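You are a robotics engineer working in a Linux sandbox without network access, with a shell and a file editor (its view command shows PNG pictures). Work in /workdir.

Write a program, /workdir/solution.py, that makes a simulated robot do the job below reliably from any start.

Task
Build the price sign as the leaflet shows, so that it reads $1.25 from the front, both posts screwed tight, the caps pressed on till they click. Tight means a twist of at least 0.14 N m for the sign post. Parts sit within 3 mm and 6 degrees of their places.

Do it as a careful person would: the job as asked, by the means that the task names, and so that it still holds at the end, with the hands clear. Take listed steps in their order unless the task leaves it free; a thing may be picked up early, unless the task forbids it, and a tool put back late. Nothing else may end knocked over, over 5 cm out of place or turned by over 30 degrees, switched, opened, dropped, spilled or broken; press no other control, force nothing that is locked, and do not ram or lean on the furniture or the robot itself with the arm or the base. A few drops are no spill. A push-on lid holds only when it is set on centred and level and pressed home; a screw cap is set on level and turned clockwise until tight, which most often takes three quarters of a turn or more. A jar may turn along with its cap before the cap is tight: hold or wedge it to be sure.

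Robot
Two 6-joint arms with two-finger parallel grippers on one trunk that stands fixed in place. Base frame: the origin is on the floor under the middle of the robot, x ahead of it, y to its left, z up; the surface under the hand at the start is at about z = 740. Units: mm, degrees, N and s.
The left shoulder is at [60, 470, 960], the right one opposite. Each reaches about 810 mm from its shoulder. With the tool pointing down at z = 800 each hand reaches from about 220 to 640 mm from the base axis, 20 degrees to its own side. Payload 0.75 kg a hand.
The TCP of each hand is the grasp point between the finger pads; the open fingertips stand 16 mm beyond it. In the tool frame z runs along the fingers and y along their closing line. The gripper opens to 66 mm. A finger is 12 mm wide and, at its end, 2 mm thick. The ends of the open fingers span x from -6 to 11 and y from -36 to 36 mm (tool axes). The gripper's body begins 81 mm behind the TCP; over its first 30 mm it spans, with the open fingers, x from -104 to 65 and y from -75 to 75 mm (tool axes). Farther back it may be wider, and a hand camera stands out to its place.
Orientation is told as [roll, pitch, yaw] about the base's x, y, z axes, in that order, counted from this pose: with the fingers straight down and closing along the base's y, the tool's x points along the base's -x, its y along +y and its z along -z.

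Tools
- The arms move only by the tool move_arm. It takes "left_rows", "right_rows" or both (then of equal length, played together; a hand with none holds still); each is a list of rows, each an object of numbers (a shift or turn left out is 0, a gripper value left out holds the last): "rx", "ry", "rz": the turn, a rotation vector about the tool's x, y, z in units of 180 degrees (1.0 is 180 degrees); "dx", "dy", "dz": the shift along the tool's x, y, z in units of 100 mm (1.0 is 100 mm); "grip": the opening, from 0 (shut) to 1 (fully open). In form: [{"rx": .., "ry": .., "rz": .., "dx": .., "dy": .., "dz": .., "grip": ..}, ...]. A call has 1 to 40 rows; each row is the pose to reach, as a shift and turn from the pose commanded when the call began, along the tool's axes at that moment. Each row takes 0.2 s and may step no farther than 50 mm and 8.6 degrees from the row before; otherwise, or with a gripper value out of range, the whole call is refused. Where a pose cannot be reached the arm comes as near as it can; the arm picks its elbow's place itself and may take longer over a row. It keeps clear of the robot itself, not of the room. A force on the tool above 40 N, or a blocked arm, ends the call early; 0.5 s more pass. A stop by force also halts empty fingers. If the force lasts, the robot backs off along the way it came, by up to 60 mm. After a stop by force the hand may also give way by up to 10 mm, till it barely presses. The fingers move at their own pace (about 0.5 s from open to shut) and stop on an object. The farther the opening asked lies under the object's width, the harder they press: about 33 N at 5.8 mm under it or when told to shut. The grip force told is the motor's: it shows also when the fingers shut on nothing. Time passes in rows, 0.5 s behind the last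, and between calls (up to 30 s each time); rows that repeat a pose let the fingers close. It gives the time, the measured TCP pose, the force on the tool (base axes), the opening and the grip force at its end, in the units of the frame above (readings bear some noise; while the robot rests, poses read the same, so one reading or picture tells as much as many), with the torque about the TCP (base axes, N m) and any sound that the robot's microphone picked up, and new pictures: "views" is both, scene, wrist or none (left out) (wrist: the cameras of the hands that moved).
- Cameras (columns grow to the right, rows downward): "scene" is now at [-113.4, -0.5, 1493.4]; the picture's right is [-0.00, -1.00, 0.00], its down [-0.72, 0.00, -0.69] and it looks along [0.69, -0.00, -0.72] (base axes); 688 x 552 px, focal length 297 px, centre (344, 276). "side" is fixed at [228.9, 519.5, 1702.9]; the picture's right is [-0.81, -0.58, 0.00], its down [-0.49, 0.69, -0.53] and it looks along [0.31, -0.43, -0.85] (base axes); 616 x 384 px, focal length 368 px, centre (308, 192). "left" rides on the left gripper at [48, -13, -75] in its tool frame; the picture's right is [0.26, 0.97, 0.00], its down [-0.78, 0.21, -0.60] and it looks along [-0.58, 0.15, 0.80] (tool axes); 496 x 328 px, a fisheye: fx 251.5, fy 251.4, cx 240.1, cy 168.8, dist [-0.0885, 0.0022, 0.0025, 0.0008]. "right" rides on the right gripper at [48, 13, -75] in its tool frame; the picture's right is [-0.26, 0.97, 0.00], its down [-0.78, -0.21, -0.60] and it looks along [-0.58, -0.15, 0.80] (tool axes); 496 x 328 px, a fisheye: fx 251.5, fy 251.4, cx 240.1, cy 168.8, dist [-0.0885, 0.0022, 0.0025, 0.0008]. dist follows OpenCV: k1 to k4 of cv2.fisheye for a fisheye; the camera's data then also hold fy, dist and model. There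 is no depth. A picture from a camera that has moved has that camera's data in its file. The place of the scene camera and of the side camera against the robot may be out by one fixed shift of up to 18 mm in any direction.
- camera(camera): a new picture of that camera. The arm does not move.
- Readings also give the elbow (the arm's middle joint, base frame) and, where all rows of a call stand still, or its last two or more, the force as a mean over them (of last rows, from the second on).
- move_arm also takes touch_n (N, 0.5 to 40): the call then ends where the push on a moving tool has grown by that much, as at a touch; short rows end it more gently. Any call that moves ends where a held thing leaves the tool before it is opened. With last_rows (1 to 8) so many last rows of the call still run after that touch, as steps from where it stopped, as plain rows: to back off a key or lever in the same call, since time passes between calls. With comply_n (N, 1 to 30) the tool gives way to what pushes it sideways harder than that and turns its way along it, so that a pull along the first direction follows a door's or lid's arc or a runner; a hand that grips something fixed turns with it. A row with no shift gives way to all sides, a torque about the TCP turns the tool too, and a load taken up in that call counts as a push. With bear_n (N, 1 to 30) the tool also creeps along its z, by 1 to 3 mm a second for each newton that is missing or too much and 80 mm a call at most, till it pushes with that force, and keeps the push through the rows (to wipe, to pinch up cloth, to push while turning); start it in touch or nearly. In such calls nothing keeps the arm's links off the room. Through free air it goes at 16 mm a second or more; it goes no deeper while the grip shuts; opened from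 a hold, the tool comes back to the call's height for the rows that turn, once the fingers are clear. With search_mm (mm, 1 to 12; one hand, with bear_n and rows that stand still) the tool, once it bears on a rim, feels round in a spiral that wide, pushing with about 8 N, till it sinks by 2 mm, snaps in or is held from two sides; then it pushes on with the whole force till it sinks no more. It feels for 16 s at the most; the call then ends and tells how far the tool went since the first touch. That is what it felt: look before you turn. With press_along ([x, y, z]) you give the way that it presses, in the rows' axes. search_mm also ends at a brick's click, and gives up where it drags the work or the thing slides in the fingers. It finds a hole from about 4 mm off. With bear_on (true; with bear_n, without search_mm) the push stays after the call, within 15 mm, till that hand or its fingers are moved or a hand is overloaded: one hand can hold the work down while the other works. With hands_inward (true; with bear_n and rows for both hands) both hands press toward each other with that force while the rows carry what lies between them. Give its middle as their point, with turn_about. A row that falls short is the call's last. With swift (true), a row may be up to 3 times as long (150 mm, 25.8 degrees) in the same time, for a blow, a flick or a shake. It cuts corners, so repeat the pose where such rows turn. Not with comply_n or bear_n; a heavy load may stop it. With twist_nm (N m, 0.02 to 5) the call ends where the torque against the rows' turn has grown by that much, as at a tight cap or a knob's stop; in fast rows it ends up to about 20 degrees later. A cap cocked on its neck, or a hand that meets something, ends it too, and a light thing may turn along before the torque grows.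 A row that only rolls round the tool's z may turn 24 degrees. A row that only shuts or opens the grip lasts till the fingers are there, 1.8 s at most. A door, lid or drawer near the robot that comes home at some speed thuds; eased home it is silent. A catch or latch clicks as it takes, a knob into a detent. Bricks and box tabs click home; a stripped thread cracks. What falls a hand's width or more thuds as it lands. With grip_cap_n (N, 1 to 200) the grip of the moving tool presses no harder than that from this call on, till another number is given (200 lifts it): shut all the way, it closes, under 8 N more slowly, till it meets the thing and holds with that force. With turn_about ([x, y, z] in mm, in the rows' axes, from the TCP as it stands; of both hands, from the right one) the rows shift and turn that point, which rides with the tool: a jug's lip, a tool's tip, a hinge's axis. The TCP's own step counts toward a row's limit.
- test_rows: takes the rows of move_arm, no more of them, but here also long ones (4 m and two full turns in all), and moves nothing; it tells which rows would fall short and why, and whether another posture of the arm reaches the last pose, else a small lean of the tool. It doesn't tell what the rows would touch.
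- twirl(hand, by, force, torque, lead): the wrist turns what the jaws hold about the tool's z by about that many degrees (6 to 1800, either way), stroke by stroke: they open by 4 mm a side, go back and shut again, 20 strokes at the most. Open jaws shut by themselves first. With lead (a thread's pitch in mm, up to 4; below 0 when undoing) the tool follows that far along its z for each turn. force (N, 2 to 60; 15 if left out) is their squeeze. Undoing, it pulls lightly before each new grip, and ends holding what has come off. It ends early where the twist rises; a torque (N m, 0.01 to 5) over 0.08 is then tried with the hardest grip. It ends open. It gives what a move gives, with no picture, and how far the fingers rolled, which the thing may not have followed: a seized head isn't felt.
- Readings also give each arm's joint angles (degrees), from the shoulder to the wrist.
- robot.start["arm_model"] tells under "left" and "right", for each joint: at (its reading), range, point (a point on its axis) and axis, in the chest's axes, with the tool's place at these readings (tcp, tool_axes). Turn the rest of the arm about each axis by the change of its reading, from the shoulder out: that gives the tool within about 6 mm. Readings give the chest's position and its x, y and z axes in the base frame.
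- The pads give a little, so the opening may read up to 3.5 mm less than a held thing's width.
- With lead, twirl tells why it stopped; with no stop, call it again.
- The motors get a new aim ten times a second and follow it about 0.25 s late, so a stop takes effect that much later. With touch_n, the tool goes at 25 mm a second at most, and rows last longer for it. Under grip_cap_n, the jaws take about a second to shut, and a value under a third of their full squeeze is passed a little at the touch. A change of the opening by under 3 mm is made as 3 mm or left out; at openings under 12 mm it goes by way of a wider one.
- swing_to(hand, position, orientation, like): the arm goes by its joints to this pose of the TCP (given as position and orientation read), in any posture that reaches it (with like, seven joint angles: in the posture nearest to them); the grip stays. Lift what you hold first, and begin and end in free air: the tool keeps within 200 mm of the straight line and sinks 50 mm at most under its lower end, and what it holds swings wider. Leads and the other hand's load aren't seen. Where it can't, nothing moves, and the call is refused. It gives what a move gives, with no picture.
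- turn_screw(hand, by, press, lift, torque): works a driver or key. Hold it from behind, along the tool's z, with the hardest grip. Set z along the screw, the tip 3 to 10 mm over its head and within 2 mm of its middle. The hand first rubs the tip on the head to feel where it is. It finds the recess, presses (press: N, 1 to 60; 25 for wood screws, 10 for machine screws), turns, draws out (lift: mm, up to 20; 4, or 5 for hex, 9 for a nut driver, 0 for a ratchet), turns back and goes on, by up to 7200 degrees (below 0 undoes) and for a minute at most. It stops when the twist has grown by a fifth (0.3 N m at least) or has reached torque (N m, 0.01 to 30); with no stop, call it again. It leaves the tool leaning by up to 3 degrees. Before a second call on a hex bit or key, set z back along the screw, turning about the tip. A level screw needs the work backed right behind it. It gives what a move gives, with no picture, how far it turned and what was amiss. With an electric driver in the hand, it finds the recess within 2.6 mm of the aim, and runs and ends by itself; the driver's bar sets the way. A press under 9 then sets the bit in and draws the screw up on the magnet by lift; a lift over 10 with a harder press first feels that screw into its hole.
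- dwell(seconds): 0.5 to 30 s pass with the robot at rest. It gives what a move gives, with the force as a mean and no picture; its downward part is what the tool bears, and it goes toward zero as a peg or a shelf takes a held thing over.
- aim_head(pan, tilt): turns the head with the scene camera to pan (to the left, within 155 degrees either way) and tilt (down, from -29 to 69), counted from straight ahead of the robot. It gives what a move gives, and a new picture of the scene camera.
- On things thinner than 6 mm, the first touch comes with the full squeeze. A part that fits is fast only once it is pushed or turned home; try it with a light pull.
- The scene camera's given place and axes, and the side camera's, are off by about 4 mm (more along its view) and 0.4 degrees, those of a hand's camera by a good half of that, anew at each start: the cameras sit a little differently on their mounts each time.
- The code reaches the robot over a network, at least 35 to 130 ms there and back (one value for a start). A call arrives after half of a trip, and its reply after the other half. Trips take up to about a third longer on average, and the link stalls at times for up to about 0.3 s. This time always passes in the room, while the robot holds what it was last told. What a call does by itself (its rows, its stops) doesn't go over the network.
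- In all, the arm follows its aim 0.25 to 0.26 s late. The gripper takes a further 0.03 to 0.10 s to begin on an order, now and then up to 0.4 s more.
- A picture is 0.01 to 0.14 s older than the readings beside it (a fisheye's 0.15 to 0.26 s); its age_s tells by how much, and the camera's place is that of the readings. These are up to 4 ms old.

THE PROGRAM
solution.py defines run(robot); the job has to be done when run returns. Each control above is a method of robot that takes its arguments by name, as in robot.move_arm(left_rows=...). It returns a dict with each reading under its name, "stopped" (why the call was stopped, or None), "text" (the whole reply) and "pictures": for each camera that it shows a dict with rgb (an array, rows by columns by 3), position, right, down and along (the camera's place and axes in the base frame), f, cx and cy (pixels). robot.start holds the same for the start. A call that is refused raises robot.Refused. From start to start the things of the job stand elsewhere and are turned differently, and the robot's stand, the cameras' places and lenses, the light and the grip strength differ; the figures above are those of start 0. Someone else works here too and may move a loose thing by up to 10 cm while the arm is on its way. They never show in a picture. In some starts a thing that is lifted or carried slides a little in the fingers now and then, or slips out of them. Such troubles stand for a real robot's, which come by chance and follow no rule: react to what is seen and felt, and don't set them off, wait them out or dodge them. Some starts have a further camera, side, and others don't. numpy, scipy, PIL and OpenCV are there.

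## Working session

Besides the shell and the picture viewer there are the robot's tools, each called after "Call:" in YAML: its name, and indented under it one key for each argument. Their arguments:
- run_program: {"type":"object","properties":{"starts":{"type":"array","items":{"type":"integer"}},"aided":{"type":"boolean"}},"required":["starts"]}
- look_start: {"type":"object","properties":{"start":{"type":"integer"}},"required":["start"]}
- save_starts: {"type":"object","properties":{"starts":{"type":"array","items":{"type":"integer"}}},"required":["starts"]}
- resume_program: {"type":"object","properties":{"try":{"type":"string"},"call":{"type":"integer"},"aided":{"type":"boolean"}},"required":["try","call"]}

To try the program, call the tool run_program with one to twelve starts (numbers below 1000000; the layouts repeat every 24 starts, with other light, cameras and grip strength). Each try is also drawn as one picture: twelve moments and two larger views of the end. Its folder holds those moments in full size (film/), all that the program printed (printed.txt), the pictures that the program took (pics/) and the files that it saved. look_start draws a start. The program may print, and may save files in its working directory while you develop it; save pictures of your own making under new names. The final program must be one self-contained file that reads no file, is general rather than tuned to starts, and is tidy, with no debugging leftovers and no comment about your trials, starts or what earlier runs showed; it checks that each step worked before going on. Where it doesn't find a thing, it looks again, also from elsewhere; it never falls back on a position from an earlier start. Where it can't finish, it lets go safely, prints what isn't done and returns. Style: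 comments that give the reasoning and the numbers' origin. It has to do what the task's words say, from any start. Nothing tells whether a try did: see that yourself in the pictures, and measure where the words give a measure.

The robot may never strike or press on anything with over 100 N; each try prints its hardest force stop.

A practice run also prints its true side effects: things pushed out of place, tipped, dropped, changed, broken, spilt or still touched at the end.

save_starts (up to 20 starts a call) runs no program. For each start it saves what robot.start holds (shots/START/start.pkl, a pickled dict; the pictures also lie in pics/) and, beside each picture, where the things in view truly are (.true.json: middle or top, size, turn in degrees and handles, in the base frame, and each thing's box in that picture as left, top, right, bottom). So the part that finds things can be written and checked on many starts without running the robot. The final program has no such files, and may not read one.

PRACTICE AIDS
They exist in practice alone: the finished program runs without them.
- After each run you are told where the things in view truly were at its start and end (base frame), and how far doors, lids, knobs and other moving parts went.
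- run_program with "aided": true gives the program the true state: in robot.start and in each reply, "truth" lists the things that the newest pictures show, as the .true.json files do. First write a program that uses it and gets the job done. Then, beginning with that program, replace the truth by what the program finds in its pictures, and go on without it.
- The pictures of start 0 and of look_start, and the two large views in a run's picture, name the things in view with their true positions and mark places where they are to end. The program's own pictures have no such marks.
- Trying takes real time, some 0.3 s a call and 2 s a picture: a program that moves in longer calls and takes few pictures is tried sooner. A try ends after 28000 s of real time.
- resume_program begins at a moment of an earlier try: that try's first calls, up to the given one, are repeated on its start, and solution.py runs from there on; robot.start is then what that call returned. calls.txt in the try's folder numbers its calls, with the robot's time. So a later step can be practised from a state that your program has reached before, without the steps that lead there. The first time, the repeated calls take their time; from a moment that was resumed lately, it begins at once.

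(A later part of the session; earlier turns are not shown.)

```bash
cd /workdir; cat src/j_handling.py src/k_site.py
```

```text
# ---------------------------------------------------------------------------
# Handling: choosing a grip that serves at both ends of a move, taking, and setting down.
# ---------------------------------------------------------------------------

PAD_MIDDLE, FINGERTIP = 3.0, 17.0  # x of the pads' middle and z of their ends, in the tool's frame
COMPASS = range(0, 360, 30)


class Grip:
    """The tool's pose in a part's frame: point lies between the pads, depth mm from the TCP toward the tips."""

    def __init__(self, point, yaw, pitch, depth, width, gape, cost, lean=0.0):
        self.point, self.yaw, self.pitch, self.width, self.cost = np.array(point, float), yaw, pitch, width, cost
        self.opening = width + gape
        self.place = pose(point, tool_axes(yaw, pitch)) @ pose((-PAD_MIDDLE, 0, -depth))
        # Leaning is for the approach alone; the shutting fingers set the part square again.
        self.approach = pose(point, tool_axes(yaw, pitch) @ rot_x(lean)) @ pose((-PAD_MIDDLE, 0, -depth))


def rail_grips():
    return [Grip((x, 0, 11), yaw, pitch, depth, 21, 20, abs(x) / 30 + abs(pitch) / 25 + (pitch < 0) + depth / 3)
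            for x in (0, -20, 20, -50, 50, -80, 80) for yaw in (0, 180)
            for pitch in (0, 15, 30, 45, 58, -15, -30, -45) for depth in (9, 12)]


def tile_grips(width):
    """By the edges from the front: only a tool that points forward reaches the rack's back row."""
    return [Grip((0, 0, 66), 90, pitch, 10.5, width, 11, abs(pitch - 44) / 6) for pitch in (32, 38, 44, 50)]


def card_grips(height, xs, pitches):
    """By the faces. The stand is at the end of the arm's reach, but a leaning hand pries at the card in its slot."""
    return [Grip((x, 0, height), yaw, pitch, 8, 4, 18, abs(x) / 30 + abs(pitch) / 30 + abs(lean), lean)
            for x in xs for yaw in (0, 180) for pitch in pitches for lean in (0, -2, 2, -3.5, 3.5, -5, 5, -7, 7)]


GRIPS = {
    # Upright, the post's axis is the wrist's, so that a roll of the wrist screws it in.
    "post": [Grip((2, 0, 93) @ rot_z(-yaw) * (-1, -1, 1), yaw, 0, 0, 12.6, 26, 0) for yaw in COMPASS]
    + [Grip((0, 0, 78), yaw, pitch, 4, 12.6, 26, 1 + abs(pitch) / 30 + (pitch < 0))
       for yaw in COMPASS for pitch in (25, 45, 60, 75, -45, -60, -75)],
    "cap": [Grip((0, 0, 7), yaw, pitch, depth, 20, 20, pitch / 15 + depth / 3)
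            for yaw in COMPASS for pitch in (0, 15, 30, 45) for depth in (12, 14)],
    "tile rail": rail_grips(),
    "grooved rail": rail_grips(),
    "tile": tile_grips(36),
    "point tile": tile_grips(20),
    "header card": card_grips(71, (0, -25, 25), range(-45, 46, 15)),
    "foot card": card_grips(43, (0,), (0,)),
}


class Errand:
    """Where a part is to go: poses that are equally good, the height of the straight way down to them,
    the hands that may bring it, and the grips that suit."""

    def __init__(self, places, rise, hands=HANDS, suits=lambda grip: True, play=8.0):
        self.places, self.rise, self.hands, self.suits, self.play = places, rise, hands, suits, play


def spun(kind, place):
    """The poses in which a part looks the same."""
    turns = COMPASS if kind in ROUND else (0, 180) if kind.endswith("rail") else (0,)
    return [place @ pose(R=rot_z(angle)) for angle in turns]


def stand_off(shape, grip):
    """How far back along its fingers the tool must be to have them 20 mm clear of the part."""
    points = carry(inverse(grip.place), shape.skin)
    return FINGERTIP + 20 - min(points[np.abs(points[:, 0]) < 25, 2].min(), 0)


def state_of(place):
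    return np.array([*place[:2, 3], yaw_of(place)])


def footprint(body):
    """Points of a thing's outline on the table."""
    return carry(body.pose, body.shape.skin)[:, :2]


class Handling(Finding):
    def ease(self, arm, tools, obstacles, opening):
        """How comfortable these tool poses are (larger is better), or None if one is not possible."""
        postures = []
        for T in tools:
            postures.append(arm.aim(T, 1))
            if reserve(postures[-1]) < 0 or np.abs(postures[-1] - postures[0]).max() > 70:
                return None
        room = 16.0
        for q in postures:
            solids = arm.solids(q, opening)
            if above_table(solids[:2]) < 1.2 or above_table(solids[2:]) < 10:
                return None
            # The fingers' place is known best, so they may come closest.
            room = min(room, clearance(solids[2:], obstacles, room + 4) - 4, clearance(solids[:2], obstacles, room))
            if room < 1.0:
                return None
        return room / 5 + min(20, *map(reserve, postures)) / 6

    def ease_of_taking(self, arm, part, place, grip):
        tool = place @ grip.approach
        tools = [tool, tool @ pose((0, 0, -stand_off(part.shape, grip))), shifted(tool, 25 * UP)]
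        return self.ease(arm, tools, self.obstacles(arm, [part], other_arm=False), grip.opening)

    def easiest_place(self, arm, part, grip, errand):
        obstacles, best = self.obstacles(arm, [part], other_arm=False), (None, None)
        for place in errand.places:
            tool = place @ grip.place
            tools = [tool, shifted(tool, errand.rise * UP), tool @ pose((0, 0, -stand_off(part.shape, grip) + 15))]
            ease = self.ease(arm, tools, obstacles, grip.width + errand.play)
            if ease is not None:
                # Of equally easy poses the one that leaves the wrist near the middle of its range.
                ease -= abs(joints(arm.hand, tool @ pose((0, 0, -3)))[5]) / 200 if part.kind in ROUND else 0
                best = max(best, (ease, place), key=lambda pair: -99 if pair[0] is None else pair[0])
        return best

    def takings(self, part, place, errand, most):
        """The best few (score, arm, grip) with which the part can be taken from a place."""
        found = []
        for grip in sorted(filter(errand.suits, GRIPS[part.kind]), key=lambda grip: grip.cost):
            if len(found) >= most and grip.cost > 6.6 - sorted(score for score, _, _ in found)[-most]:
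                break  # no ease can make up for this cost
            for hand in errand.hands:
                ease = self.ease_of_taking(self.arms[hand], part, place, grip)
                if ease is not None:
                    roll = joints(hand, place @ grip.approach @ pose((0, 0, -6)))
                    found.append((ease - grip.cost - (0 if roll is None else abs(roll[5]) / 150), self.arms[hand], grip))
        return sorted(found, key=lambda item: -item[0])

    def choose(self, part, errand, takings, tries=4):
        """The (arm, grip, place) that is best over both ends, or None."""
        found = []
        for score, arm, grip in takings:
            ease, place = self.easiest_place(arm, part, grip, errand)
            if ease is not None:
                found.append((score + ease, arm, grip, place))
                if len(found) >= tries:
                    break
        return max(found, key=lambda item: item[0])[1:] if found else None

    def spots(self, part, keep_clear, toward):
        """Free places on the table, those nearest to a point first."""
        others = [footprint(body) for body in self.bodies if body is not part and body.parent is None]
        taken = cKDTree(np.vstack(others + [keep_clear]))
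        yaws = (0,) if part.kind in ROUND else range(-90, 90, 15)
        grid = itertools.product(range(240, 580, 20), range(-360, 620, 20), yaws)
        outline, berth = part.shape.skin[part.shape.skin[:, 2] == 0][::3], 55 if part.kind in ROUND else 28
        for x, y, yaw in sorted(grid, key=lambda spot: length(spot[:2] - np.array(toward))):
            points = carry(standing(x, y, yaw), outline)[:, :2]
            if points[:, 0].min() > 215 and points[:, 1].min() > -400 and taken.query(points)[0].min() > berth:
                yield standing(x, y, yaw)

    def relocate(self, part, keep_clear, toward, then=None):
        """Sets a part down near a point, if possible where it can be taken for the errand that follows."""
        takings, fallback = self.ways_to_take(part, Errand([], 0), 12)[:30], None
        for spot in itertools.islice(self.spots(part, keep_clear, toward), 150):
            step = self.choose(part, Errand(spun(part.kind, spot), 30, play=20), takings, 2)
            fallback = fallback or step
            if step and (then is None or self.choose(part, then, self.takings(part, spot, then, 2), 1)):
                break
        else:
            step = fallback
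        if step is None:
            raise Stuck("the %s cannot be moved from where it is" % part.kind)
        arm, grip, place = step
        self.take(arm, part, grip)
        self.set_down(arm, grip, place)

    def ways_to_take(self, part, errand, most):
        if part.missing:
            raise Stuck("the %s is not found" % part.kind)
        if isinstance(part.parent, Arm):
            arm = part.parent
            return [(0.0, arm, arm.hold)] if arm.hand in errand.hands and errand.suits(arm.hold) else []
        return self.takings(part, part.pose, errand, most)

    def plan(self, part, errand):
        return self.choose(part, errand, self.ways_to_take(part, errand, 4))

    def fetch(self, part, errand, keep_clear, toward):
        """Takes a part in a grip that suits the errand, if need be after setting it down within reach."""
        for _ in range(3):
            step = self.plan(part, errand)
            if step:
                self.take(step[0], part, step[1])
                return step
            if part.kind not in LOOKS:
                break  # tiles and cards do not stand by themselves
            self.relocate(part, keep_clear, toward, errand)
        raise Stuck("no grip on the %s suits" % part.kind)

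    def steer(self, arm, goal, within, tries=4):
        """Small moves until the tool is within so many mm of goal(), which a look may have changed."""
        for _ in range(tries):
            miss = gap(arm.pose, goal())
            if length(miss[:3]) < within and length(miss[3:]) < max(0.5, within):
                break
            self.slide(arm, goal(), 40)

    def confirm(self, part, *arms):
        if self.look(*arms).get(part, 0.0) < SEEN:
            # The next look is to search more widely.
            self.belief.loosen(part, self.slack(part))
            part.checked = False
            raise Stuck("the %s is not where it was" % part.kind)

    def approach(self, arm, goal, distances, opening=None):
        """Travels to the first of these distances from which goal(distance) can be reached."""
        for distance in distances:
            if reserve(arm.aim(goal(distance))) > -3 and arm.aim(goal(distance)) is not None:
                break
        self.travel(arm, goal(distance), opening, distance)

    def close_in(self, arm, part, grip):
        """Brings the open fingers round a part, looking twice on the way."""
        away = stand_off(part.shape, grip)

        def goal(back=0.0):
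            return part.pose @ grip.approach @ pose((0, 0, -back))

        self.approach(arm, goal, (away + 15, away, away - 10), FULL_OPENING)
        self.confirm(part, arm)
        self.slide(arm, goal(away - 12), 70, grip.opening)
        self.confirm(part, arm)
        self.steer(arm, lambda: goal(away - 12), 2.0, 2)
        if self.slide(arm, goal(), 50):
            raise Stuck("the fingers ran into something at the %s" % part.kind)
        self.steer(arm, goal, 1.2, 2)

    def clasp(self, arm, grip, what):
        self.grip(arm, 0)
        if not grip.width - 3.5 < arm.opening < grip.width + 2:
            shut = arm.opening
            self.grip(arm, grip.opening)
            raise Stuck("the fingers shut to %.1f mm on the %s" % (shut, what))

    def take(self, arm, part, grip):
        if arm.held is not part:
            self.close_in(arm, part, grip)
            self.clasp(arm, grip, part.kind)
            self.belief.attach(part, arm)
            arm.held, arm.hold = part, grip
            self.square_up(arm, grip)
            self.lift(arm)
        self.check_hold(arm)

    def lift(self, arm):
        """Lifts the held part straight up, till it is clear of what it stood in or hung on."""
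        part, obstacles = arm.held, self.obstacles(arm, other_arm=False)
        height = next((h for h in range(25, 140, 10) if clearance([(part.shape, shifted(part.pose, h * UP))], obstacles, 4) >= 4), 25)
        for share in (1.0, 0.75, 0.55):
            path = self.line(arm, shifted(arm.pose, share * height * UP))
            if path:
                return self.follow(arm, path, 50, free=False)

    def square_up(self, arm, grip):
        """The pads have centred the part and turned its faces to theirs."""
        part = arm.held
        seat = part.place @ grip.place
        ideal = pose((seat[0, 3], 0, seat[2, 3]), rot_y(turn_of(seat[:3, :3])[1])) @ inverse(grip.place)
        self.belief.put(part, arm, ideal, np.zeros(6))
        self.belief.loosen(part, spread_about(grip.place, sigmas((1.2, 0.4, 1.2), (0.7, 2.0, 0.7))))

    def holds(self, arm):
        return arm.held is not None and arm.opening > max(arm.hold.width - 4, 0.8)

    def check_hold(self, arm, *eyes):
        if not self.holds(arm):
            raise Stuck("the %s has slipped out" % arm.held.kind)
        self.belief.loosen(arm.held, self.slack(arm.held) / 9)
        self.confirm(arm.held, arm, *eyes)

    def tool_for(self, arm, place):
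        """The tool's pose that brings the held part to a place."""
        return place @ inverse(arm.held.place)

    def let_go(self, arm, opening):
        part, arm.held = arm.held, None
        self.grip(arm, opening)
        self.belief.attach(part, None, sigmas(1.0, 1.0))

    def back_off(self, arm, by):
        for share in (1.0, 0.7, 0.4):
            path = self.line(arm, arm.pose @ pose((0, 0, -by * share)))
            if path:
                return self.follow(arm, path, 80)

    def set_down(self, arm, grip, place):
        part = arm.held
        self.travel(arm, self.tool_for(arm, shifted(place, 25 * UP)))
        self.check_hold(arm)
        self.slide(arm, self.tool_for(arm, shifted(place, 5 * UP)), 50)
        self.slide(arm, self.tool_for(arm, shifted(place, -1.5 * UP)), 25, free=False)
        self.let_go(arm, grip.opening)
        self.lay(part, standing(*state_of(part.pose)), 3.5, 1.5)
        self.back_off(arm, stand_off(part.shape, grip))
        self.confirm(part, arm)


# ---------------------------------------------------------------------------
# Bringing the base to where both arms can work on it. It is too wide for the fingers,
# so it is slid over the table by its studs.
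# ---------------------------------------------------------------------------

# The left arm must stand upright over both studs, and the right one must face the slots.
SITE = (370.0, 135.0, -28.0)
STUDS = np.array([(-STUD_X, STUD_Y), (STUD_X, STUD_Y)])
BASE_HALF = np.array([132.0, 47.5])
FRICTION_RADIUS = 110.0  # of the base on the table; it decides how the base swings behind a stud
SLIDING_FORCE = 9.0
REGRIP_COST, CLEARING_COST = 200.0, 700.0  # in mm of sliding


def on_base(states, points):
    """Where points of the base lie for each of its states (x, y, yaw)."""
    c, s = np.cos(np.radians(states[:, 2:3])), np.sin(np.radians(states[:, 2:3]))
    x, y = np.asarray(points, float).T
    return np.stack([states[:, 0:1] + c * x - s * y, states[:, 1:2] + s * x + c * y], -1)


def from_base(states, points):
    """For each state of the base, how far each point lies from it."""
    c, s = np.cos(np.radians(states[:, 2:3])), np.sin(np.radians(states[:, 2:3]))
    x, y = points[:, 0] - states[:, 0:1], points[:, 1] - states[:, 1:2]
    return np.hypot(np.maximum(np.abs(c * x + s * y) - BASE_HALF[0], 0),
                    np.maximum(np.abs(c * y - s * x) - BASE_HALF[1], 0))


BASE_CORNERS = BASE_HALF * [(1, 1), (1, -1), (-1, -1), (-1, 1)]


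def site_reserve(states):
    """By how many mm a state of the base is within what the later steps need."""
    left = 572 - length(on_base(states, STUDS) - SHOULDER["left"][:2]).max(1)
    wrists = on_base(states, [(x, STUD_Y - 141) for x in SLOT_X[::4]])  # the right one's, pitched by 45 degrees
    right = 578 - length(wrists - SHOULDER["right"][:2]).max(1)
    deck = on_base(states, BASE_CORNERS)[..., 0].min(1) - 200
    return np.min([left, right, deck, 2 * (20 - np.abs(wrap(states[:, 2] - SITE[2])))], 0)


def slides():
    """Short pulls at either stud: the stud, the pull's length, and, in the base's frame,
    the base's step (x, y, yaw) and the force that it takes (x, y)."""
    found = []
    for stud, reach, angle in itertools.product((0, 1), (24.0, 9.0), np.radians(COMPASS)):
        across = np.array([-STUDS[stud, 1], STUDS[stud, 0]])
        pull = reach * np.array([np.cos(angle), np.sin(angle)])
        # Dry friction: the base turns by the pull's moment over the friction radius squared.
        force = np.linalg.solve(np.eye(2) + np.outer(across, across) / FRICTION_RADIUS ** 2, pull)
        yaw = np.degrees(across @ force / FRICTION_RADIUS ** 2)
        found.append((stud, reach, *(STUDS[stud] + pull - rot_z(yaw)[:2, :2] @ STUDS[stud]), yaw,
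                      *(SLIDING_FORCE * force / np.hypot(length(force), across @ force / FRICTION_RADIUS))))
    return np.array(found)


SLIDES = slides()


def plan_slide(start, fixed, loose, barred):
    """A* over the base's states. loose lists (points, berth, is tall) of things that can be cleared away;
    no stud can be taken near the points in barred. Gives the states, the slides between them,
    and the indices of the things in the way."""
    steps, first = SLIDES, np.array([start])
    berths = [min(berth, from_base(first, points).min() - 2) for points, berth, _ in loose]
    wall = min(12, from_base(first, fixed).min() - 2)
    deck = min(205, on_base(first, BASE_CORNERS)[..., 0].min() - 2)
    site = on_base(np.array([SITE]), STUDS)
    nodes = np.zeros((1000000, 9))  # x, y, yaw, stud, things hit (bits), cost, parent, is a goal, last slide
    nodes[0], count = (*start, -1, 0, 0, -1, 0, 0), 1
    cheapest = np.full((100, 100, 72, 2), np.inf)  # for cells of 10 mm and 5 degrees
    waiting, guesses = np.array([0]), np.zeros(1)
    while len(waiting) and count < len(nodes) - 300 * len(steps):
        order = np.argsort(guesses)
        now = min(300, np.sum(guesses <= guesses[order[0]] + 25))
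        batch, waiting, guesses = waiting[order[:now]], waiting[order[now:]], guesses[order[now:]]
        if nodes[batch, 7].any():
            way = [nodes[batch[nodes[batch, 7] > 0][0]]]
            while way[0][6] >= 0:
                way.insert(0, nodes[int(way[0][6])])
            way = np.array(way)
            return way[:, :3], steps[way[1:, 8].astype(int)], [i for i in range(len(loose)) if int(way[-1, 4]) >> i & 1]
        old, step = np.repeat(nodes[batch], len(steps), 0), np.tile(steps, (len(batch), 1))
        new = np.c_[on_base(nodes[batch], steps[:, 2:4]).reshape(-1, 2), old[:, 2] + step[:, 4], step[:, 0], old[:, 4:6],
                    np.repeat(batch, len(steps)), 0 * old[:, 0], np.tile(np.arange(len(steps)), len(batch))]
        held = np.where(step[:, :1] == 0, *on_base(new, STUDS).swapaxes(0, 1))
        reach = np.min([length(held - SHOULDER[hand][:2]) for hand in HANDS], 0)
        # The fingers have to be set anew for another stud, and also where the force takes another line.
        change = 1 - np.abs(np.sum(unit(step[:, 5:]) * unit(steps[old[:, 8].astype(int), 5:]), 1))
        new[:, 5] += (step[:, 1] * (1 + np.maximum(reach - 570, 0) / 60) + 2
                      + REGRIP_COST * np.where(old[:, 3] == step[:, 0], 0.6 * np.sqrt(np.abs(change)), 1))
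        cells = np.ravel_multi_index(np.round(new[:, :4] / (10, 10, 5, 1)).astype(int).T, cheapest.shape, "wrap")
        corners = on_base(new, BASE_CORNERS)[..., 0]
        keep = ((new[:, 5] < cheapest.flat[cells] - 10) & (reach < 700) & (held[:, 0] > 245) & (corners.min(1) > deck)
                & (corners.max(1) < 740))
        for point in barred:
            keep &= (old[:, 3] == step[:, 0]) | (length(held - point) > 60)
        keep[keep] = from_base(new[keep], fixed).min(1) > wall
        new, held, cells = new[keep], held[keep], cells[keep]
        studs, goal, hit = on_base(new, STUDS), site_reserve(new) > 9, new[:, 4].astype(int)
        for i, (points, berth, tall) in enumerate(loose):
            near = from_base(new, points).min(1) < np.where(goal, berth + 6, berths[i])
            if tall:  # in the way of the hand as well
                near |= np.where(goal, length(studs - points.mean(0)).min(1), length(held - points.mean(0))) < 80
            new[:, 5] += CLEARING_COST * (near & (hit >> i & 1 == 0))
            hit |= near.astype(int) << i
        new[:, 4], new[:, 7] = hit, goal
        order = np.argsort(new[:, 5])
        order = order[np.unique(cells[order], return_index=True)[1]]
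        order = order[new[order, 5] < cheapest.flat[cells[order]] - 10]
        cheapest.flat[cells[order]] = new[order, 5]
        new, fresh = new[order], count + np.arange(len(order))
        nodes[fresh], count = new, count + len(order)
        # A degree of turn takes about 4 mm of pull.
        ahead = np.maximum(1.3 * (length(studs[order] - site).max(1) - 25), 4.5 * (np.abs(wrap(new[:, 2] - SITE[2])) - 15))
        waiting, guesses = np.r_[waiting, fresh], np.r_[guesses, new[:, 5] + np.maximum(ahead, 0)]
    raise Stuck("the base has no way to its working place")


def thinned(points, cell=14.0):
    return points[np.unique(np.round(points / cell), axis=0, return_index=True)[1]]


class Siting(Handling):
    def place_base(self, base):
        barred, swept = [], footprint(base)
        for _ in range(30):
            loose = [body for body in self.bodies if body.parent is None and body.kind in GRIPS]
            if any(body.lost for body in (base, *loose)):
                raise Stuck("something is no longer where it was")
            things = [(thinned(footprint(body)), 24 if body.kind == "post" else 14, body.kind == "post") for body in loose]
            start = state_of(base.pose)
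            if site_reserve(start[None])[0] > 0:
                return
            fixed = thinned(np.vstack([footprint(body) for body in self.all("rack", "stand")]), 25)
            studs = on_base(start[None], STUDS)[0]
            if barred and all(length(stud - barred).min() < 36 for stud in studs):
                # Neither stud can be got at, and only the posts are tall enough to be the reason.
                barred = []
                self.clear_away(min(self.all("post"), key=lambda post: length(studs - post.pose[:2, 3]).min()), swept)
                continue
            states, steps, hit = plan_slide(start, fixed, things, barred)
            swept = thinned(on_base(states, base.shape.skin[:, :2]).reshape(-1, 2))
            if hit:
                self.clear_away(min((loose[i] for i in hit), key=lambda body: body.kind != "post"), swept)
            elif not self.pull(base, states, steps):
                barred.append(studs[int(steps[0, 0])])
        raise Stuck("the base does not come to its working place")

    def clear_away(self, part, swept):
        self.relocate(part, swept, (380, 400) if part.kind in ROUND else (300, -20))

    def stud_grip(self, base, places, steps):
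        """The (number of steps, arm, grip) that gets the base farthest."""
        options = []
        for arm, yaw, pitch in itertools.product(self.arms.values(), range(0, 360, 15), (0, 20, 35, 48)):
            grip = Grip((*STUDS[int(steps[0, 0])], 25.5 + pitch / 40), yaw, pitch, 9 + pitch / 30, 7.6, 24, pitch / 20)
            # Pulled along the pads rather than across them, the stud creeps by up to 13 % of the way.
            along = np.abs(steps[:, 5:] @ rot_z(yaw)[:2, 0]) / SLIDING_FORCE
            creep = np.cumsum(steps[:, 1] * 0.13 * np.maximum(along - 0.35, 0.03) / 0.55)
            path = [joints(arm.hand, places[0] @ grip.place)]
            for place in places[1:1 + np.sum(creep < 4)]:
                q = joints(arm.hand, place @ grip.place)
                if min(reserve(q), reserve(path[0])) < 4 or np.abs(q - path[-1]).max() > 45:
                    break
                path.append(q)
            if len(path) > 1:
                options.append((len(path) - grip.cost / 3 - creep[len(path) - 2] / 3 - abs(path[0][5]) / 300, path, arm, grip))
        best = (-99.0, 0, None, None)
        for score, path, arm, grip in sorted(options, key=lambda option: -option[0]):
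            if score > best[0] and self.ease_of_taking(arm, base, base.pose, grip) is not None:
                obstacles = self.obstacles(arm, [base], other_arm=False)
                free = np.argmax([self.room(arm, q, obstacles, 12, 8) < 10 for q in path[1:]] + [True])
                if free and score + 1 + free - len(path) > best[0]:
                    best = (score + 1 + free - len(path), free, arm, grip)
        return best[1:]

    def pull(self, base, states, steps):
        """Slides the base through as many of the states as one grip on a stud allows."""
        other = (steps[:, 0] != steps[0, 0]) | (np.abs(states[1:, 2] - states[0, 2]) > 75)
        steps = steps[:np.argmax(np.r_[other, True])]
        places = [standing(*state) for state in states[:len(steps) + 1]]
        count, arm, grip = self.stud_grip(base, places, steps)
        if arm is None:
            return False
        self.make_room(arm, [joints(arm.hand, place @ grip.place) for place in places[:count + 1]])
        self.close_in(arm, base, grip)
        self.clasp(arm, grip, "stud")
        seat, now = inverse(base.pose) @ arm.pose, base.pose @ inverse(places[0])
        effort, stopped = 1.0, None
        for i in list(range(count)) + [count - 1]:
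            goal = now @ places[i + 1] @ seat
            q, force = arm.aim(goal), places[i][:3, :2] @ steps[i, 5:]
            stopped = q is None or self.follow(arm, [q], 70, push=effort * force, free=False)
            if stopped:
                break
            # The force is only known roughly: go by how far the hand is left behind.
            strain = give(arm.hand, q, force) / np.sqrt(SOFTNESS)
            effort = np.clip(effort + 0.7 * ((q - arm.q) / np.sqrt(SOFTNESS)) @ strain / (strain @ strain), 0.3, 1.8)
        self.relax(arm)
        self.grip(arm, grip.opening)
        self.lay(base, standing(*state_of(arm.pose @ inverse(seat))), 8.0, 6.0)
        self.back_off(arm, 70)
        self.grip(arm, FULL_OPENING)
        self.confirm(base, arm)
        return True
```

```bash
cd /workdir; cat src/l_fitting.py src/m_build.py src/n_job.py
```

```text
# ---------------------------------------------------------------------------
# Fitting a held part into its seat, watched by both hands' cameras.
# ---------------------------------------------------------------------------

class Seat:
    """A part's place on the thing that carries it. It begins to enter so many mm above that place,
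    with the points of its underside that lie at these x."""

    def __init__(self, parent, point, entry, ends=(0.0,)):
        self.parent, self.place, self.entry, self.ends = parent, pose(point), entry, ends

    def pose(self, height=0.0):
        return self.parent.pose @ self.place @ pose(UP * height)

    def miss(self, part):
        return gap(self.pose(), part.pose)

    def heights(self, part):
        return carry(inverse(self.pose()) @ part.pose, [(x, 0, 0) for x in self.ends])[:, 2]

    def spin_like(self, place):
        self.place = self.place @ pose(R=rot_z(30 * round(yaw_of(inverse(self.pose()) @ place) / 30)))


# Where a watching hand has the thing that it watches, in its tool's frame: ahead of the open fingers.
WATCHED_AT = ((25, 0, 80), (15, 0, 115), (0, 0, 160), (-25, 0, 75))
# The aims (x, y, yaw) of one try after the other. The holes have 0.7 mm of play, and the pictures may be as far out.
DITHER = ((0, 0, 0), (0, 0, 0), (0.6, 0, 0), (-0.6, 0, 0), (0, 0.6, 0), (0, -0.6, 0), (0, 0, 0.3), (0, 0, -0.3),
          (1.2, 0, 0), (-1.2, 0, 0))


class Fitting(Siting):
    def watch(self, worker, tools, point):
        """Stations the free hand where its camera sees a point across the working hand's line of sight."""
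        arm = self.other(worker)
        postures = [q for q in (worker.aim(T, 1) for T in tools) if q is not None]
        busy = [solid for q in postures for solid in worker.solids(q, FULL_OPENING)]
        sight = unit((point - (tools[0] @ worker.camera.place)[:3, 3]) * (1, 1, 0))
        screens = busy + [(body.shape, body.pose) for body in self.bodies if body is not worker.held]
        stations = [arm.q] + [arm.aim(pose(point, tool_axes(yaw, pitch)) @ pose(np.negative(at)), 1)
                              for yaw in range(0, 360, 15) for pitch in (20, 35, 50, 62) for at in WATCHED_AT]

        def worth(q):
            camera = arm.pose_at(q) @ arm.camera.place
            ray = point - camera[:3, 3]
            if unit(ray) @ camera[:3, 2] < 0.8:
                return 0.0
            # It should look down a little, to see the rims of holes; staying put saves a move.
            return ((0.15 + abs(np.cross(sight, unit(ray * (1, 1, 0)))[2])) * ramp(-unit(ray)[2], -0.2, 0.4) / length(ray)
                    * (1.3 if q is arm.q else 1))

        obstacles = self.obstacles(arm, other_arm=False)
        for q in sorted((q for q in stations if reserve(q) > 3), key=worth, reverse=True)[:160]:
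            eye = (arm.pose_at(q) @ arm.camera.place)[:3, 3]
            near = point + 16 * unit(eye - point)
            if (self.room(arm, q, obstacles, 25) < 25 or clearance(arm.solids(q), busy, 30) < 30
                    or any(shape.hides(carry(inverse(T), eye), carry(inverse(T), [near]), 2)[0] for shape, T in screens)):
                continue
            if q is arm.q:
                return
            path = self.route(arm, q, True)
            if path:
                if self.follow(arm, path, 200, FULL_OPENING):
                    raise Stuck("the %s arm was stopped on its way" % arm.hand)
                return
        self.make_room(worker, postures)

    def bring(self, arm, seat, watched=(0, 0, 0), lean=pose()):
        """Carries the held part to just above its seat; watched is the point of it that the other hand looks at."""
        def goal(height):
            return self.tool_for(arm, seat.pose(seat.entry) @ lean @ pose(UP * height))

        obstacles, postures = self.obstacles(arm, other_arm=False), {h: arm.aim(goal(h)) for h in (22, 40, 60, 78)}
        clear = [h for h, q in postures.items() if q is not None and self.room(arm, q, obstacles, 16) >= 16]
        self.approach(arm, goal, clear[:1] + [22, 14])
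        self.watch(arm, [goal(10), goal(-min(seat.entry, 15) * (lean[2, 2] == 1))], carry(seat.pose(seat.entry), watched))
        self.check_hold(arm, self.other(arm))
        self.slide(arm, goal(7), 50)

    def enter(self, arm, seat, rim, depth, lean=pose()):
        """Lowers the held part past the rim that is so high above its place, to so many mm below that.
        The arm is so soft that a miss presses with a few newtons only."""
        part = arm.held
        self.check_hold(arm, self.other(arm))
        for aside in DITHER:
            def goal(height):
                return seat.pose(rim + height) @ standing(*aside, z=0) @ lean

            # Always downward, as a joint that turns back scatters most.
            for height in (5.0, 3.7, 2.4):
                self.slide(arm, self.tool_for(arm, goal(height)), 30)
                ends = carry(inverse(goal(height)) @ part.pose, [(x, 0, 0) for x in seat.ends])
                if np.max(length(ends[:, :2] - [(x, 0) for x in seat.ends])) < 0.5:
                    break
            self.slide(arm, self.tool_for(arm, goal(-depth)), 20, free=False)
            self.check_hold(arm, self.other(arm))
            if seat.heights(part).max() < rim - 0.4 * depth:
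                return
            self.slide(arm, self.tool_for(arm, goal(8)), 40, free=False)
            self.check_hold(arm, self.other(arm))
        raise Stuck("the %s does not go in" % part.kind)

    def leave(self, arm, seat, opening, back):
        part = arm.held
        self.relax(arm)
        self.let_go(arm, opening)
        self.rest_in(part, seat)
        self.back_off(arm, back)

    def rest_in(self, part, seat):
        """The part has been let go in its seat, where it may have stuck on the way down."""
        self.belief.put(part, seat.parent, seat.place, sigmas((0.6, 0.6, 3.0), (1.5, 1.5, 0 if part.kind in ROUND else 1.0)))
        self.belief.loosen(self.base, on_table(self.base, 0.3, 0.15))

    def is_home(self, part, seat):
        """Looks whether a part sits well within the 3 mm and 6 degrees that are allowed."""
        self.confirm(part, *self.arms.values())
        miss = seat.miss(part)
        return length(miss[:3]) < 2.2 and seat.heights(part).max() < 2.0 and length(miss[3:5]) < 4.5

    def press(self, arm, force):
        """Pushes straight down where the hand is, harder and harder. Tells whether something clicked."""
        q, heard = arm.q.copy(), len(self.sounds)
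        for newtons in np.arange(6, force + 1, 6):
            stopped = self.follow(arm, [q], 50, push=-newtons * UP, free=False) or self.play(arm, [arm.command] * 2)
            if stopped or "click" in self.sounds[heard:]:
                break
        self.relax(arm)
        return "click" in self.sounds[heard:]

    def press_on(self, part, x, force):
        """Presses on a part's top with the fingertips; on a dome they stand apart, so as not to slide off."""
        top, gape = (part.shape.high[2] + 2.2, 8) if part.kind == "cap" else (part.shape.high[2], 0)
        pokes = [Grip((x, 0, top), yaw, pitch, FINGERTIP, 0, gape, pitch / 15) for yaw in COMPASS for pitch in (0, 15, 30)]
        options = [(self.ease_of_taking(arm, part, part.pose, poke), arm, poke) for arm in self.arms.values() for poke in pokes]
        options = [(ease - poke.cost, arm, poke) for ease, arm, poke in options if ease is not None]
        if not options:
            raise Stuck("no hand can press on the %s" % part.kind)
        _, arm, poke = max(options, key=lambda option: option[0])

        def goal(back):
            return part.pose @ poke.place @ pose((0, 0, -back))

        self.approach(arm, goal, (35, 20), 30)
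        self.confirm(part, arm)
        self.slide(arm, goal(5), 50, gape)
        self.steer(arm, lambda: goal(3), 0.8, 3)
        self.slide(arm, goal(-1), 25, free=False)
        clicked = self.press(arm, force)
        self.belief.loosen(part, np.diag(sigmas((0.3, 0.3, 3.0), (1.0, 1.0, 0.0)) ** 2))
        self.back_off(arm, 35)
        self.grip(arm, FULL_OPENING)
        return clicked

    def settle(self, part, seat):
        """Makes sure that a part has gone all the way down, pressing on its higher end if it has not."""
        for force in (6, 12):
            if self.is_home(part, seat):
                return
            self.press_on(part, 0.7 * seat.ends[seat.heights(part).argmax()], force)
        if not self.is_home(part, seat):
            raise Stuck("the %s does not sit in its place" % part.kind)


# ---------------------------------------------------------------------------
# The leaflet's steps. Each can be called again after a mishap and goes on from what has been done.
# ---------------------------------------------------------------------------

POST_SEAT, POST_LOOSE = 16.2, 5.1  # the foot's height when screwed down, and how much higher it stands before
TILE_SLOT_DEPTH, CARD_SLOT_DEPTH = 14.0, 11.0
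ROLL_FROM, ROLL_TO = 160.0, -164.0  # the left wrist's range for a clockwise stroke
THREAD = 1440.0  # degrees from the first turn to the seat
TIGHT = 0.22  # N m, half as much again as is asked
PARKING = {True: (380, 400), False: (300, -20)}  # where round and other things are set down within reach


class Building(Fitting):
    def __init__(self, robot):
        super().__init__(robot)
        self.base, self.tiles = None, {}
        self.chosen, self.turned = {}, collections.Counter()

    def pick(self, kind, x):
        """Which of two equal parts goes to the stud at x: the nearer one."""
        free = [body for body in self.all(kind) if body not in self.chosen.values()]
        if (kind, x) not in self.chosen:
            self.chosen[kind, x] = min(free, key=lambda body: (body.lost, length(gap(self.base.pose, body.pose)[:2])))
        return self.chosen[kind, x]

    def fetch_for(self, part, seat, errand):
        arm, grip, place = self.fetch(part, errand, footprint(self.base), PARKING[part.kind in ROUND])
        seat.spin_like(place)
        return arm, grip

    def roll(self, arm, to, **options):
        """Rolls the wrist alone to a joint angle."""
        by = ROLL_SIGN[arm.hand] * (to - arm.q[5])
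        count = int(abs(by) / 22) + 1
        return self.play(arm, [arm.command @ pose(R=rot_z(by * (i + 1) / count)) for i in range(count)], **options)

    def wind_back(self, arm, seat, hold):
        """Spins a post's seat, so that a tool at hold on the post has a whole stroke ahead of it."""
        q = arm.aim(seat.pose(POST_LOOSE) @ hold)
        if q is None:
            raise Stuck("the stud is out of reach")
        seat.place = seat.place @ pose(R=rot_z(-ROLL_SIGN[arm.hand] * (ROLL_FROM - q[5])))

    def post_seat(self, x):
        return Seat(self.base, (x, STUD_Y, POST_SEAT), STUD_TOP - POST_SEAT)

    def mount_post(self, x):
        post, seat, arm, grip = self.pick("post", x), self.post_seat(x), self.left, GRIPS["post"][0]
        if post.parent is self.base:
            self.wind_back(arm, seat, grip.place)
            post.place = pose(post.place[:3, 3], seat.place[:3, :3])
            self.close_in(arm, post, grip)
        else:
            errand = Errand(spun("post", seat.pose(POST_LOOSE)), 35, ("left",), lambda grip: grip.pitch == 0)
            arm, grip = self.fetch_for(post, seat, errand)
            self.wind_back(arm, seat, inverse(post.place))
            self.bring(arm, seat)
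            self.enter(arm, seat, seat.entry, 5)
            self.slide(arm, self.tool_for(arm, seat.pose(POST_LOOSE - 1)), 25, free=False)
            self.turned[post] = 0
        self.screw_down(arm, post, seat, grip)

    def screw_down(self, arm, post, seat, grip):
        """Strokes of the wrist, until the twist rises where the thread should end."""
        stops = 0
        for _ in range(11):
            if arm.held is None:
                self.clasp(arm, grip, "post")
                arm.held, arm.hold = post, grip
                self.belief.attach(post, arm)
            # A post that has slid off the wrist's axis would be levered; it is taken anew instead.
            if length(post.place[:2, 2]) < np.radians(2.0) and length(carry(post.place, UP * 50)[:2]) < 2.5:
                start, stopped = arm.q[5], self.roll(arm, ROLL_TO, twist_nm=0.1)
                self.turned[post] += start - arm.q[5]
                stops = stops + 1 if stopped and "torque" in stopped else 0
            self.relax(arm)
            height = np.clip(seat.miss(post)[2], 0, POST_LOOSE)
            self.let_go(arm, grip.opening)
            self.belief.put(post, self.base, seat.place @ pose(UP * height), sigmas((0.25, 0.25, 1.0), (0.3, 0.3, 0)))
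            self.belief.loosen(self.base, on_table(self.base, 0.4, 0.2))
            if stops and self.turned[post] > THREAD - 250 or stops > 1:
                self.back_off(arm, 80)
                return
            self.roll(arm, ROLL_FROM)
            self.confirm(post, arm, self.other(arm))
            self.steer(arm, lambda: post.pose @ grip.place, 1.0, 2)
        self.back_off(arm, 80)  # whether it is down, the tightening will tell

    def tighten(self, x):
        """The pads slip on the post's middle at about the twist that is asked; on its foot they bear twice that."""
        post = self.pick("post", x)
        for _ in range(3):
            arm, grip = self.foot_grip(post)
            self.close_in(arm, post, grip)
            hold = inverse(post.pose) @ arm.pose

            def sweep(*angles):
                return [arm.aim(post.pose @ pose(R=rot_z(-angle)) @ hold) for angle in angles]

            # A first turn with open fingers takes up the joints' friction, which would pass for twist.
            self.follow(arm, sweep(5), 80)
            self.clasp(arm, grip, "post's foot")
            stopped = self.follow(arm, sweep(*range(10, 46, 5)), 65, twist_nm=TIGHT, free=False)
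            self.relax(arm)
            self.grip(arm, grip.opening)
            self.belief.loosen(self.base, on_table(self.base, 1.0, 0.6))
            self.back_off(arm, 65)
            if stopped and "torque" in stopped:
                return
        self.mount_post(x)
        raise Stuck("the post does not get tight")

    def foot_grip(self, post):
        options = []
        for arm, yaw, pitch in itertools.product(self.arms.values(), range(0, 360, 15), (45, 52, 59)):
            grip = Grip((0, 0, 24), yaw, pitch, 3, 26, 22, 0)
            tools = [post.pose @ pose(R=rot_z(-angle)) @ grip.place for angle in (0, 23, 46)]
            ease = self.ease(arm, tools, self.obstacles(arm, [post], other_arm=False), grip.opening)
            if ease is not None and self.ease_of_taking(arm, post, post.pose, grip) is not None:
                options.append((ease - abs(arm.aim(tools[1], 1)[3]) / 40, arm, grip))
        if not options:
            raise Stuck("no hand reaches the post's foot")
        return max(options, key=lambda option: option[0])[1:]

    def rail_task(self, kind):
        rest = POST_FOOT if kind == "tile rail" else POST_SHOULDER
        seat = Seat(self.base, (0, STUD_Y, POST_SEAT + rest), POST_TOP - rest, (-STUD_X, STUD_X))
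        return seat, Errand(spun(kind, seat.pose()), seat.entry + 22, suits=lambda grip: abs(grip.point[0]) <= 20)

    def gather_rail(self, kind):
        """Brings a far rail within reach while there is still room to move it."""
        rail, errand = self.all(kind)[0], self.rail_task(kind)[1]
        for _ in range(2):
            if isinstance(rail.parent, Arm) or self.plan(rail, errand) is None:
                self.relocate(rail, footprint(self.base), PARKING[False], errand)

    def placed(self, part, seat):
        """Whether a part that an earlier try has left in its seat is home; if not, it is taken out again."""
        if part.parent is not seat.parent:
            return False
        seat.spin_like(part.pose)
        self.peer(seat.pose()[:3, 3], [])
        return self.is_home(part, seat)

    def hang_rail(self, kind):
        rail, (seat, errand) = self.all(kind)[0], self.rail_task(kind)
        if self.placed(rail, seat):
            return
        arm, grip = self.fetch_for(rail, seat, errand)
        # The holding hand's camera sees the end that lies ahead of it; the other hand watches the end behind.
        self.bring(arm, seat, (STUD_X * np.sign(grip.place[0, 0]), 0, 0))
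        self.enter(arm, seat, seat.entry, 5)
        if kind == "tile rail":
            shoulder = POST_SHOULDER - POST_FOOT
            self.slide(arm, self.tool_for(arm, seat.pose(shoulder + 7)), 40, free=False)
            self.enter(arm, seat, shoulder, 5)
        self.slide(arm, self.tool_for(arm, seat.pose(-1.5)), 40, free=False)
        self.leave(arm, seat, grip.opening, 45)
        self.settle(rail, seat)

    def slot_in(self, kind, x, depth, ends=(0.0,)):
        """A seat in a rail that faces the front, whichever way round the rail hangs."""
        rail = self.all(kind)[0]
        seat = Seat(rail, (x, 0, RAIL_HEIGHT[kind] - depth), depth, ends)
        seat.place = pose(R=rot_z(180 * round(yaw_of(rail.place) / 180))) @ seat.place
        return seat

    def slot_tile(self, sign, x):
        tile, seat = self.tiles[sign], self.slot_in("tile rail", x, TILE_SLOT_DEPTH)
        if self.placed(tile, seat):
            return
        arm, grip = self.fetch_for(tile, seat, Errand([seat.pose(seat.entry + 8)], 15, ("right",), play=0))
        self.bring(arm, seat)
        self.enter(arm, seat, seat.entry, 6, pose(R=rot_y(4)))  # a corner first
        self.leave(arm, seat, grip.width + 4, 35)
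        self.settle(tile, seat)

    def press_cap(self, x):
        cap, rest, clicked = self.pick("cap", x), POST_SHOULDER + RAIL_HEIGHT["grooved rail"], False
        seat = Seat(self.pick("post", x), (0, 0, rest), POST_TOP - rest)
        if cap.parent is not seat.parent:
            arm, grip = self.fetch_for(cap, seat, Errand(spun("cap", seat.pose(1)), 32))
            self.bring(arm, seat)
            self.enter(arm, seat, seat.entry, 5)
            self.slide(arm, self.tool_for(arm, seat.pose(1)), 25, free=False)
            clicked = self.press(arm, 24)
            self.leave(arm, seat, grip.opening, 40)
        # Once the cap is down without a sound, it has clicked before and the hardest push has been tried as well.
        clicked = clicked or self.press_on(cap, 0, 48)
        seat.spin_like(cap.pose)
        if not self.is_home(cap, seat) and not clicked:
            raise Stuck("the cap does not click on")

    def slot_header(self):
        card, seat = self.all("header card")[0], self.slot_in("grooved rail", 0, CARD_SLOT_DEPTH, (-50, 50))
        if self.placed(card, seat):
            return
        arm, grip = self.fetch_for(card, seat, Errand([seat.pose(3)], 25))
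        self.bring(arm, seat, (50 * np.sign(grip.place[0, 0]), 0, 0))
        self.enter(arm, seat, seat.entry, 6)
        self.slide(arm, self.tool_for(arm, seat.pose(0)), 25, free=False)
        self.leave(arm, seat, grip.opening, 40)
        self.settle(card, seat)

    def slot_foot_card(self):
        """Upright over this slot the gripper's bar would meet the header. So the card goes in leaning forward,
        as far as the slot's mouth lets it; then the front finger tips it up, and it drops."""
        card, lean, depth = self.all("foot card")[0], pose(R=rot_x(18.5)), 3.5
        seat = Seat(self.base, (0, FOOT_SLOT_Y, BASE_TOP - CARD_SLOT_DEPTH), CARD_SLOT_DEPTH)
        if self.placed(card, seat):
            return
        arm, grip = self.fetch_for(card, seat, Errand([seat.pose(seat.entry - depth) @ lean], 25))
        self.bring(arm, seat, lean=lean)
        self.enter(arm, seat, seat.entry, depth, lean)
        # Opened to 13 mm and leaning by 26 degrees, the front tip pushes 1 mm past upright and the rear finger is clear.
        tips = carry(inverse(card.place), (PAD_MIDDLE, 0, FINGERTIP))[2]
        tipped = self.tool_for(arm, seat.pose(seat.entry - 2.5) @ pose((0, 4.8, tips), rot_x(26)) @ pose(-tips * UP))
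        arm.held = None
        self.rest_in(card, seat)
        self.slide(arm, tipped, 20, 13, free=False)
        self.back_off(arm, 40)
        self.grip(arm, FULL_OPENING)
        self.settle(card, seat)


# ---------------------------------------------------------------------------
# The job: the steps in the leaflet's order, each tried again after a mishap.
# ---------------------------------------------------------------------------

KIT = ("rack", "stand", "base", "tile rail", "grooved rail", "cap", "cap", "post", "post")
TRIES = 6


class Job(Building):
    def steps(self):
        yield "finding the parts", self.survey
        yield "bringing the base within reach", lambda: self.place_base(self.base)
        for side, x in (("right", STUD_X), ("left", -STUD_X)):
            yield "screwing on the %s post" % side, functools.partial(self.mount_post, x)
        for side, x in (("right", STUD_X), ("left", -STUD_X)):
            yield "tightening the %s post" % side, functools.partial(self.tighten, x)
        yield "the tile rail", functools.partial(self.hang_rail, "tile rail")
        yield "bringing the grooved rail within reach", functools.partial(self.gather_rail, "grooved rail")
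        for sign, x in zip(PRICE, SLOT_X):
            yield "the tile '%s'" % sign, functools.partial(self.slot_tile, sign, x)
        yield "the grooved rail", functools.partial(self.hang_rail, "grooved rail")
        for side, x in (("right", STUD_X), ("left", -STUD_X)):
            yield "the %s cap" % side, functools.partial(self.press_cap, x)
        yield "the header card", self.slot_header
        yield "the foot card", self.slot_foot_card

    def survey(self):
        if self.base is None:
            for arm in self.arms.values():
                self.swing(arm, REST[arm.hand])
                self.calibrate_camera(arm)
            self.call("aim_head", pan=0, tilt=48)
            for kind in KIT:
                self.expect(kind)
            self.base = self.all("base")[0]
        self.find(24)
        lost = sorted({body.kind for body in self.bodies if body.lost})
        if lost:
            raise Stuck("not found: " + ", ".join(lost))
        self.tiles = self.read_tiles(self.all("rack")[0])

    def get_clear(self):
        """After a mishap: notes what has slipped out, and takes both hands away from what they were at."""
        for arm in self.arms.values():
            if arm.held is not None and not self.holds(arm):
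                part, arm.held = arm.held, None
                self.belief.attach(part, None)
                part.lost = True
            if arm.held is not None:
                self.lift(arm)
            elif self.room(arm, arm.q, self.obstacles(arm, other_arm=False), 15) < 15:
                self.back_off(arm, 60)

    def attempt(self, name, step):
        for tries in range(TRIES):
            try:
                if tries:
                    self.get_clear()
                    self.look(*self.arms.values())
                if self.base is not None:
                    self.views = self.views if tries else []
                    self.find(14 if tries else 5)
                step()
                return True
            except (Stuck, self.robot.Refused) as trouble:
                print("%s: %s" % (name, trouble))
        return False

    def finish(self):
        """Sets down what is still held and takes the hands clear."""
        for arm in self.arms.values():
            try:
                self.get_clear()
                if arm.held is not None:
                    self.relocate(arm.held, footprint(self.base), PARKING[False])
                self.withdraw(arm)
            except (Stuck, self.robot.Refused) as trouble:
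                print("while clearing the hands: %s" % trouble)

    def work(self):
        steps = list(self.steps())
        while steps and self.attempt(*steps[0]):
            steps.pop(0)
        self.finish()
        print("Not done: " + ", ".join(name for name, _ in steps) if steps else "The sign is built and reads " + PRICE)


def run(robot):
    Job(robot).work()
```

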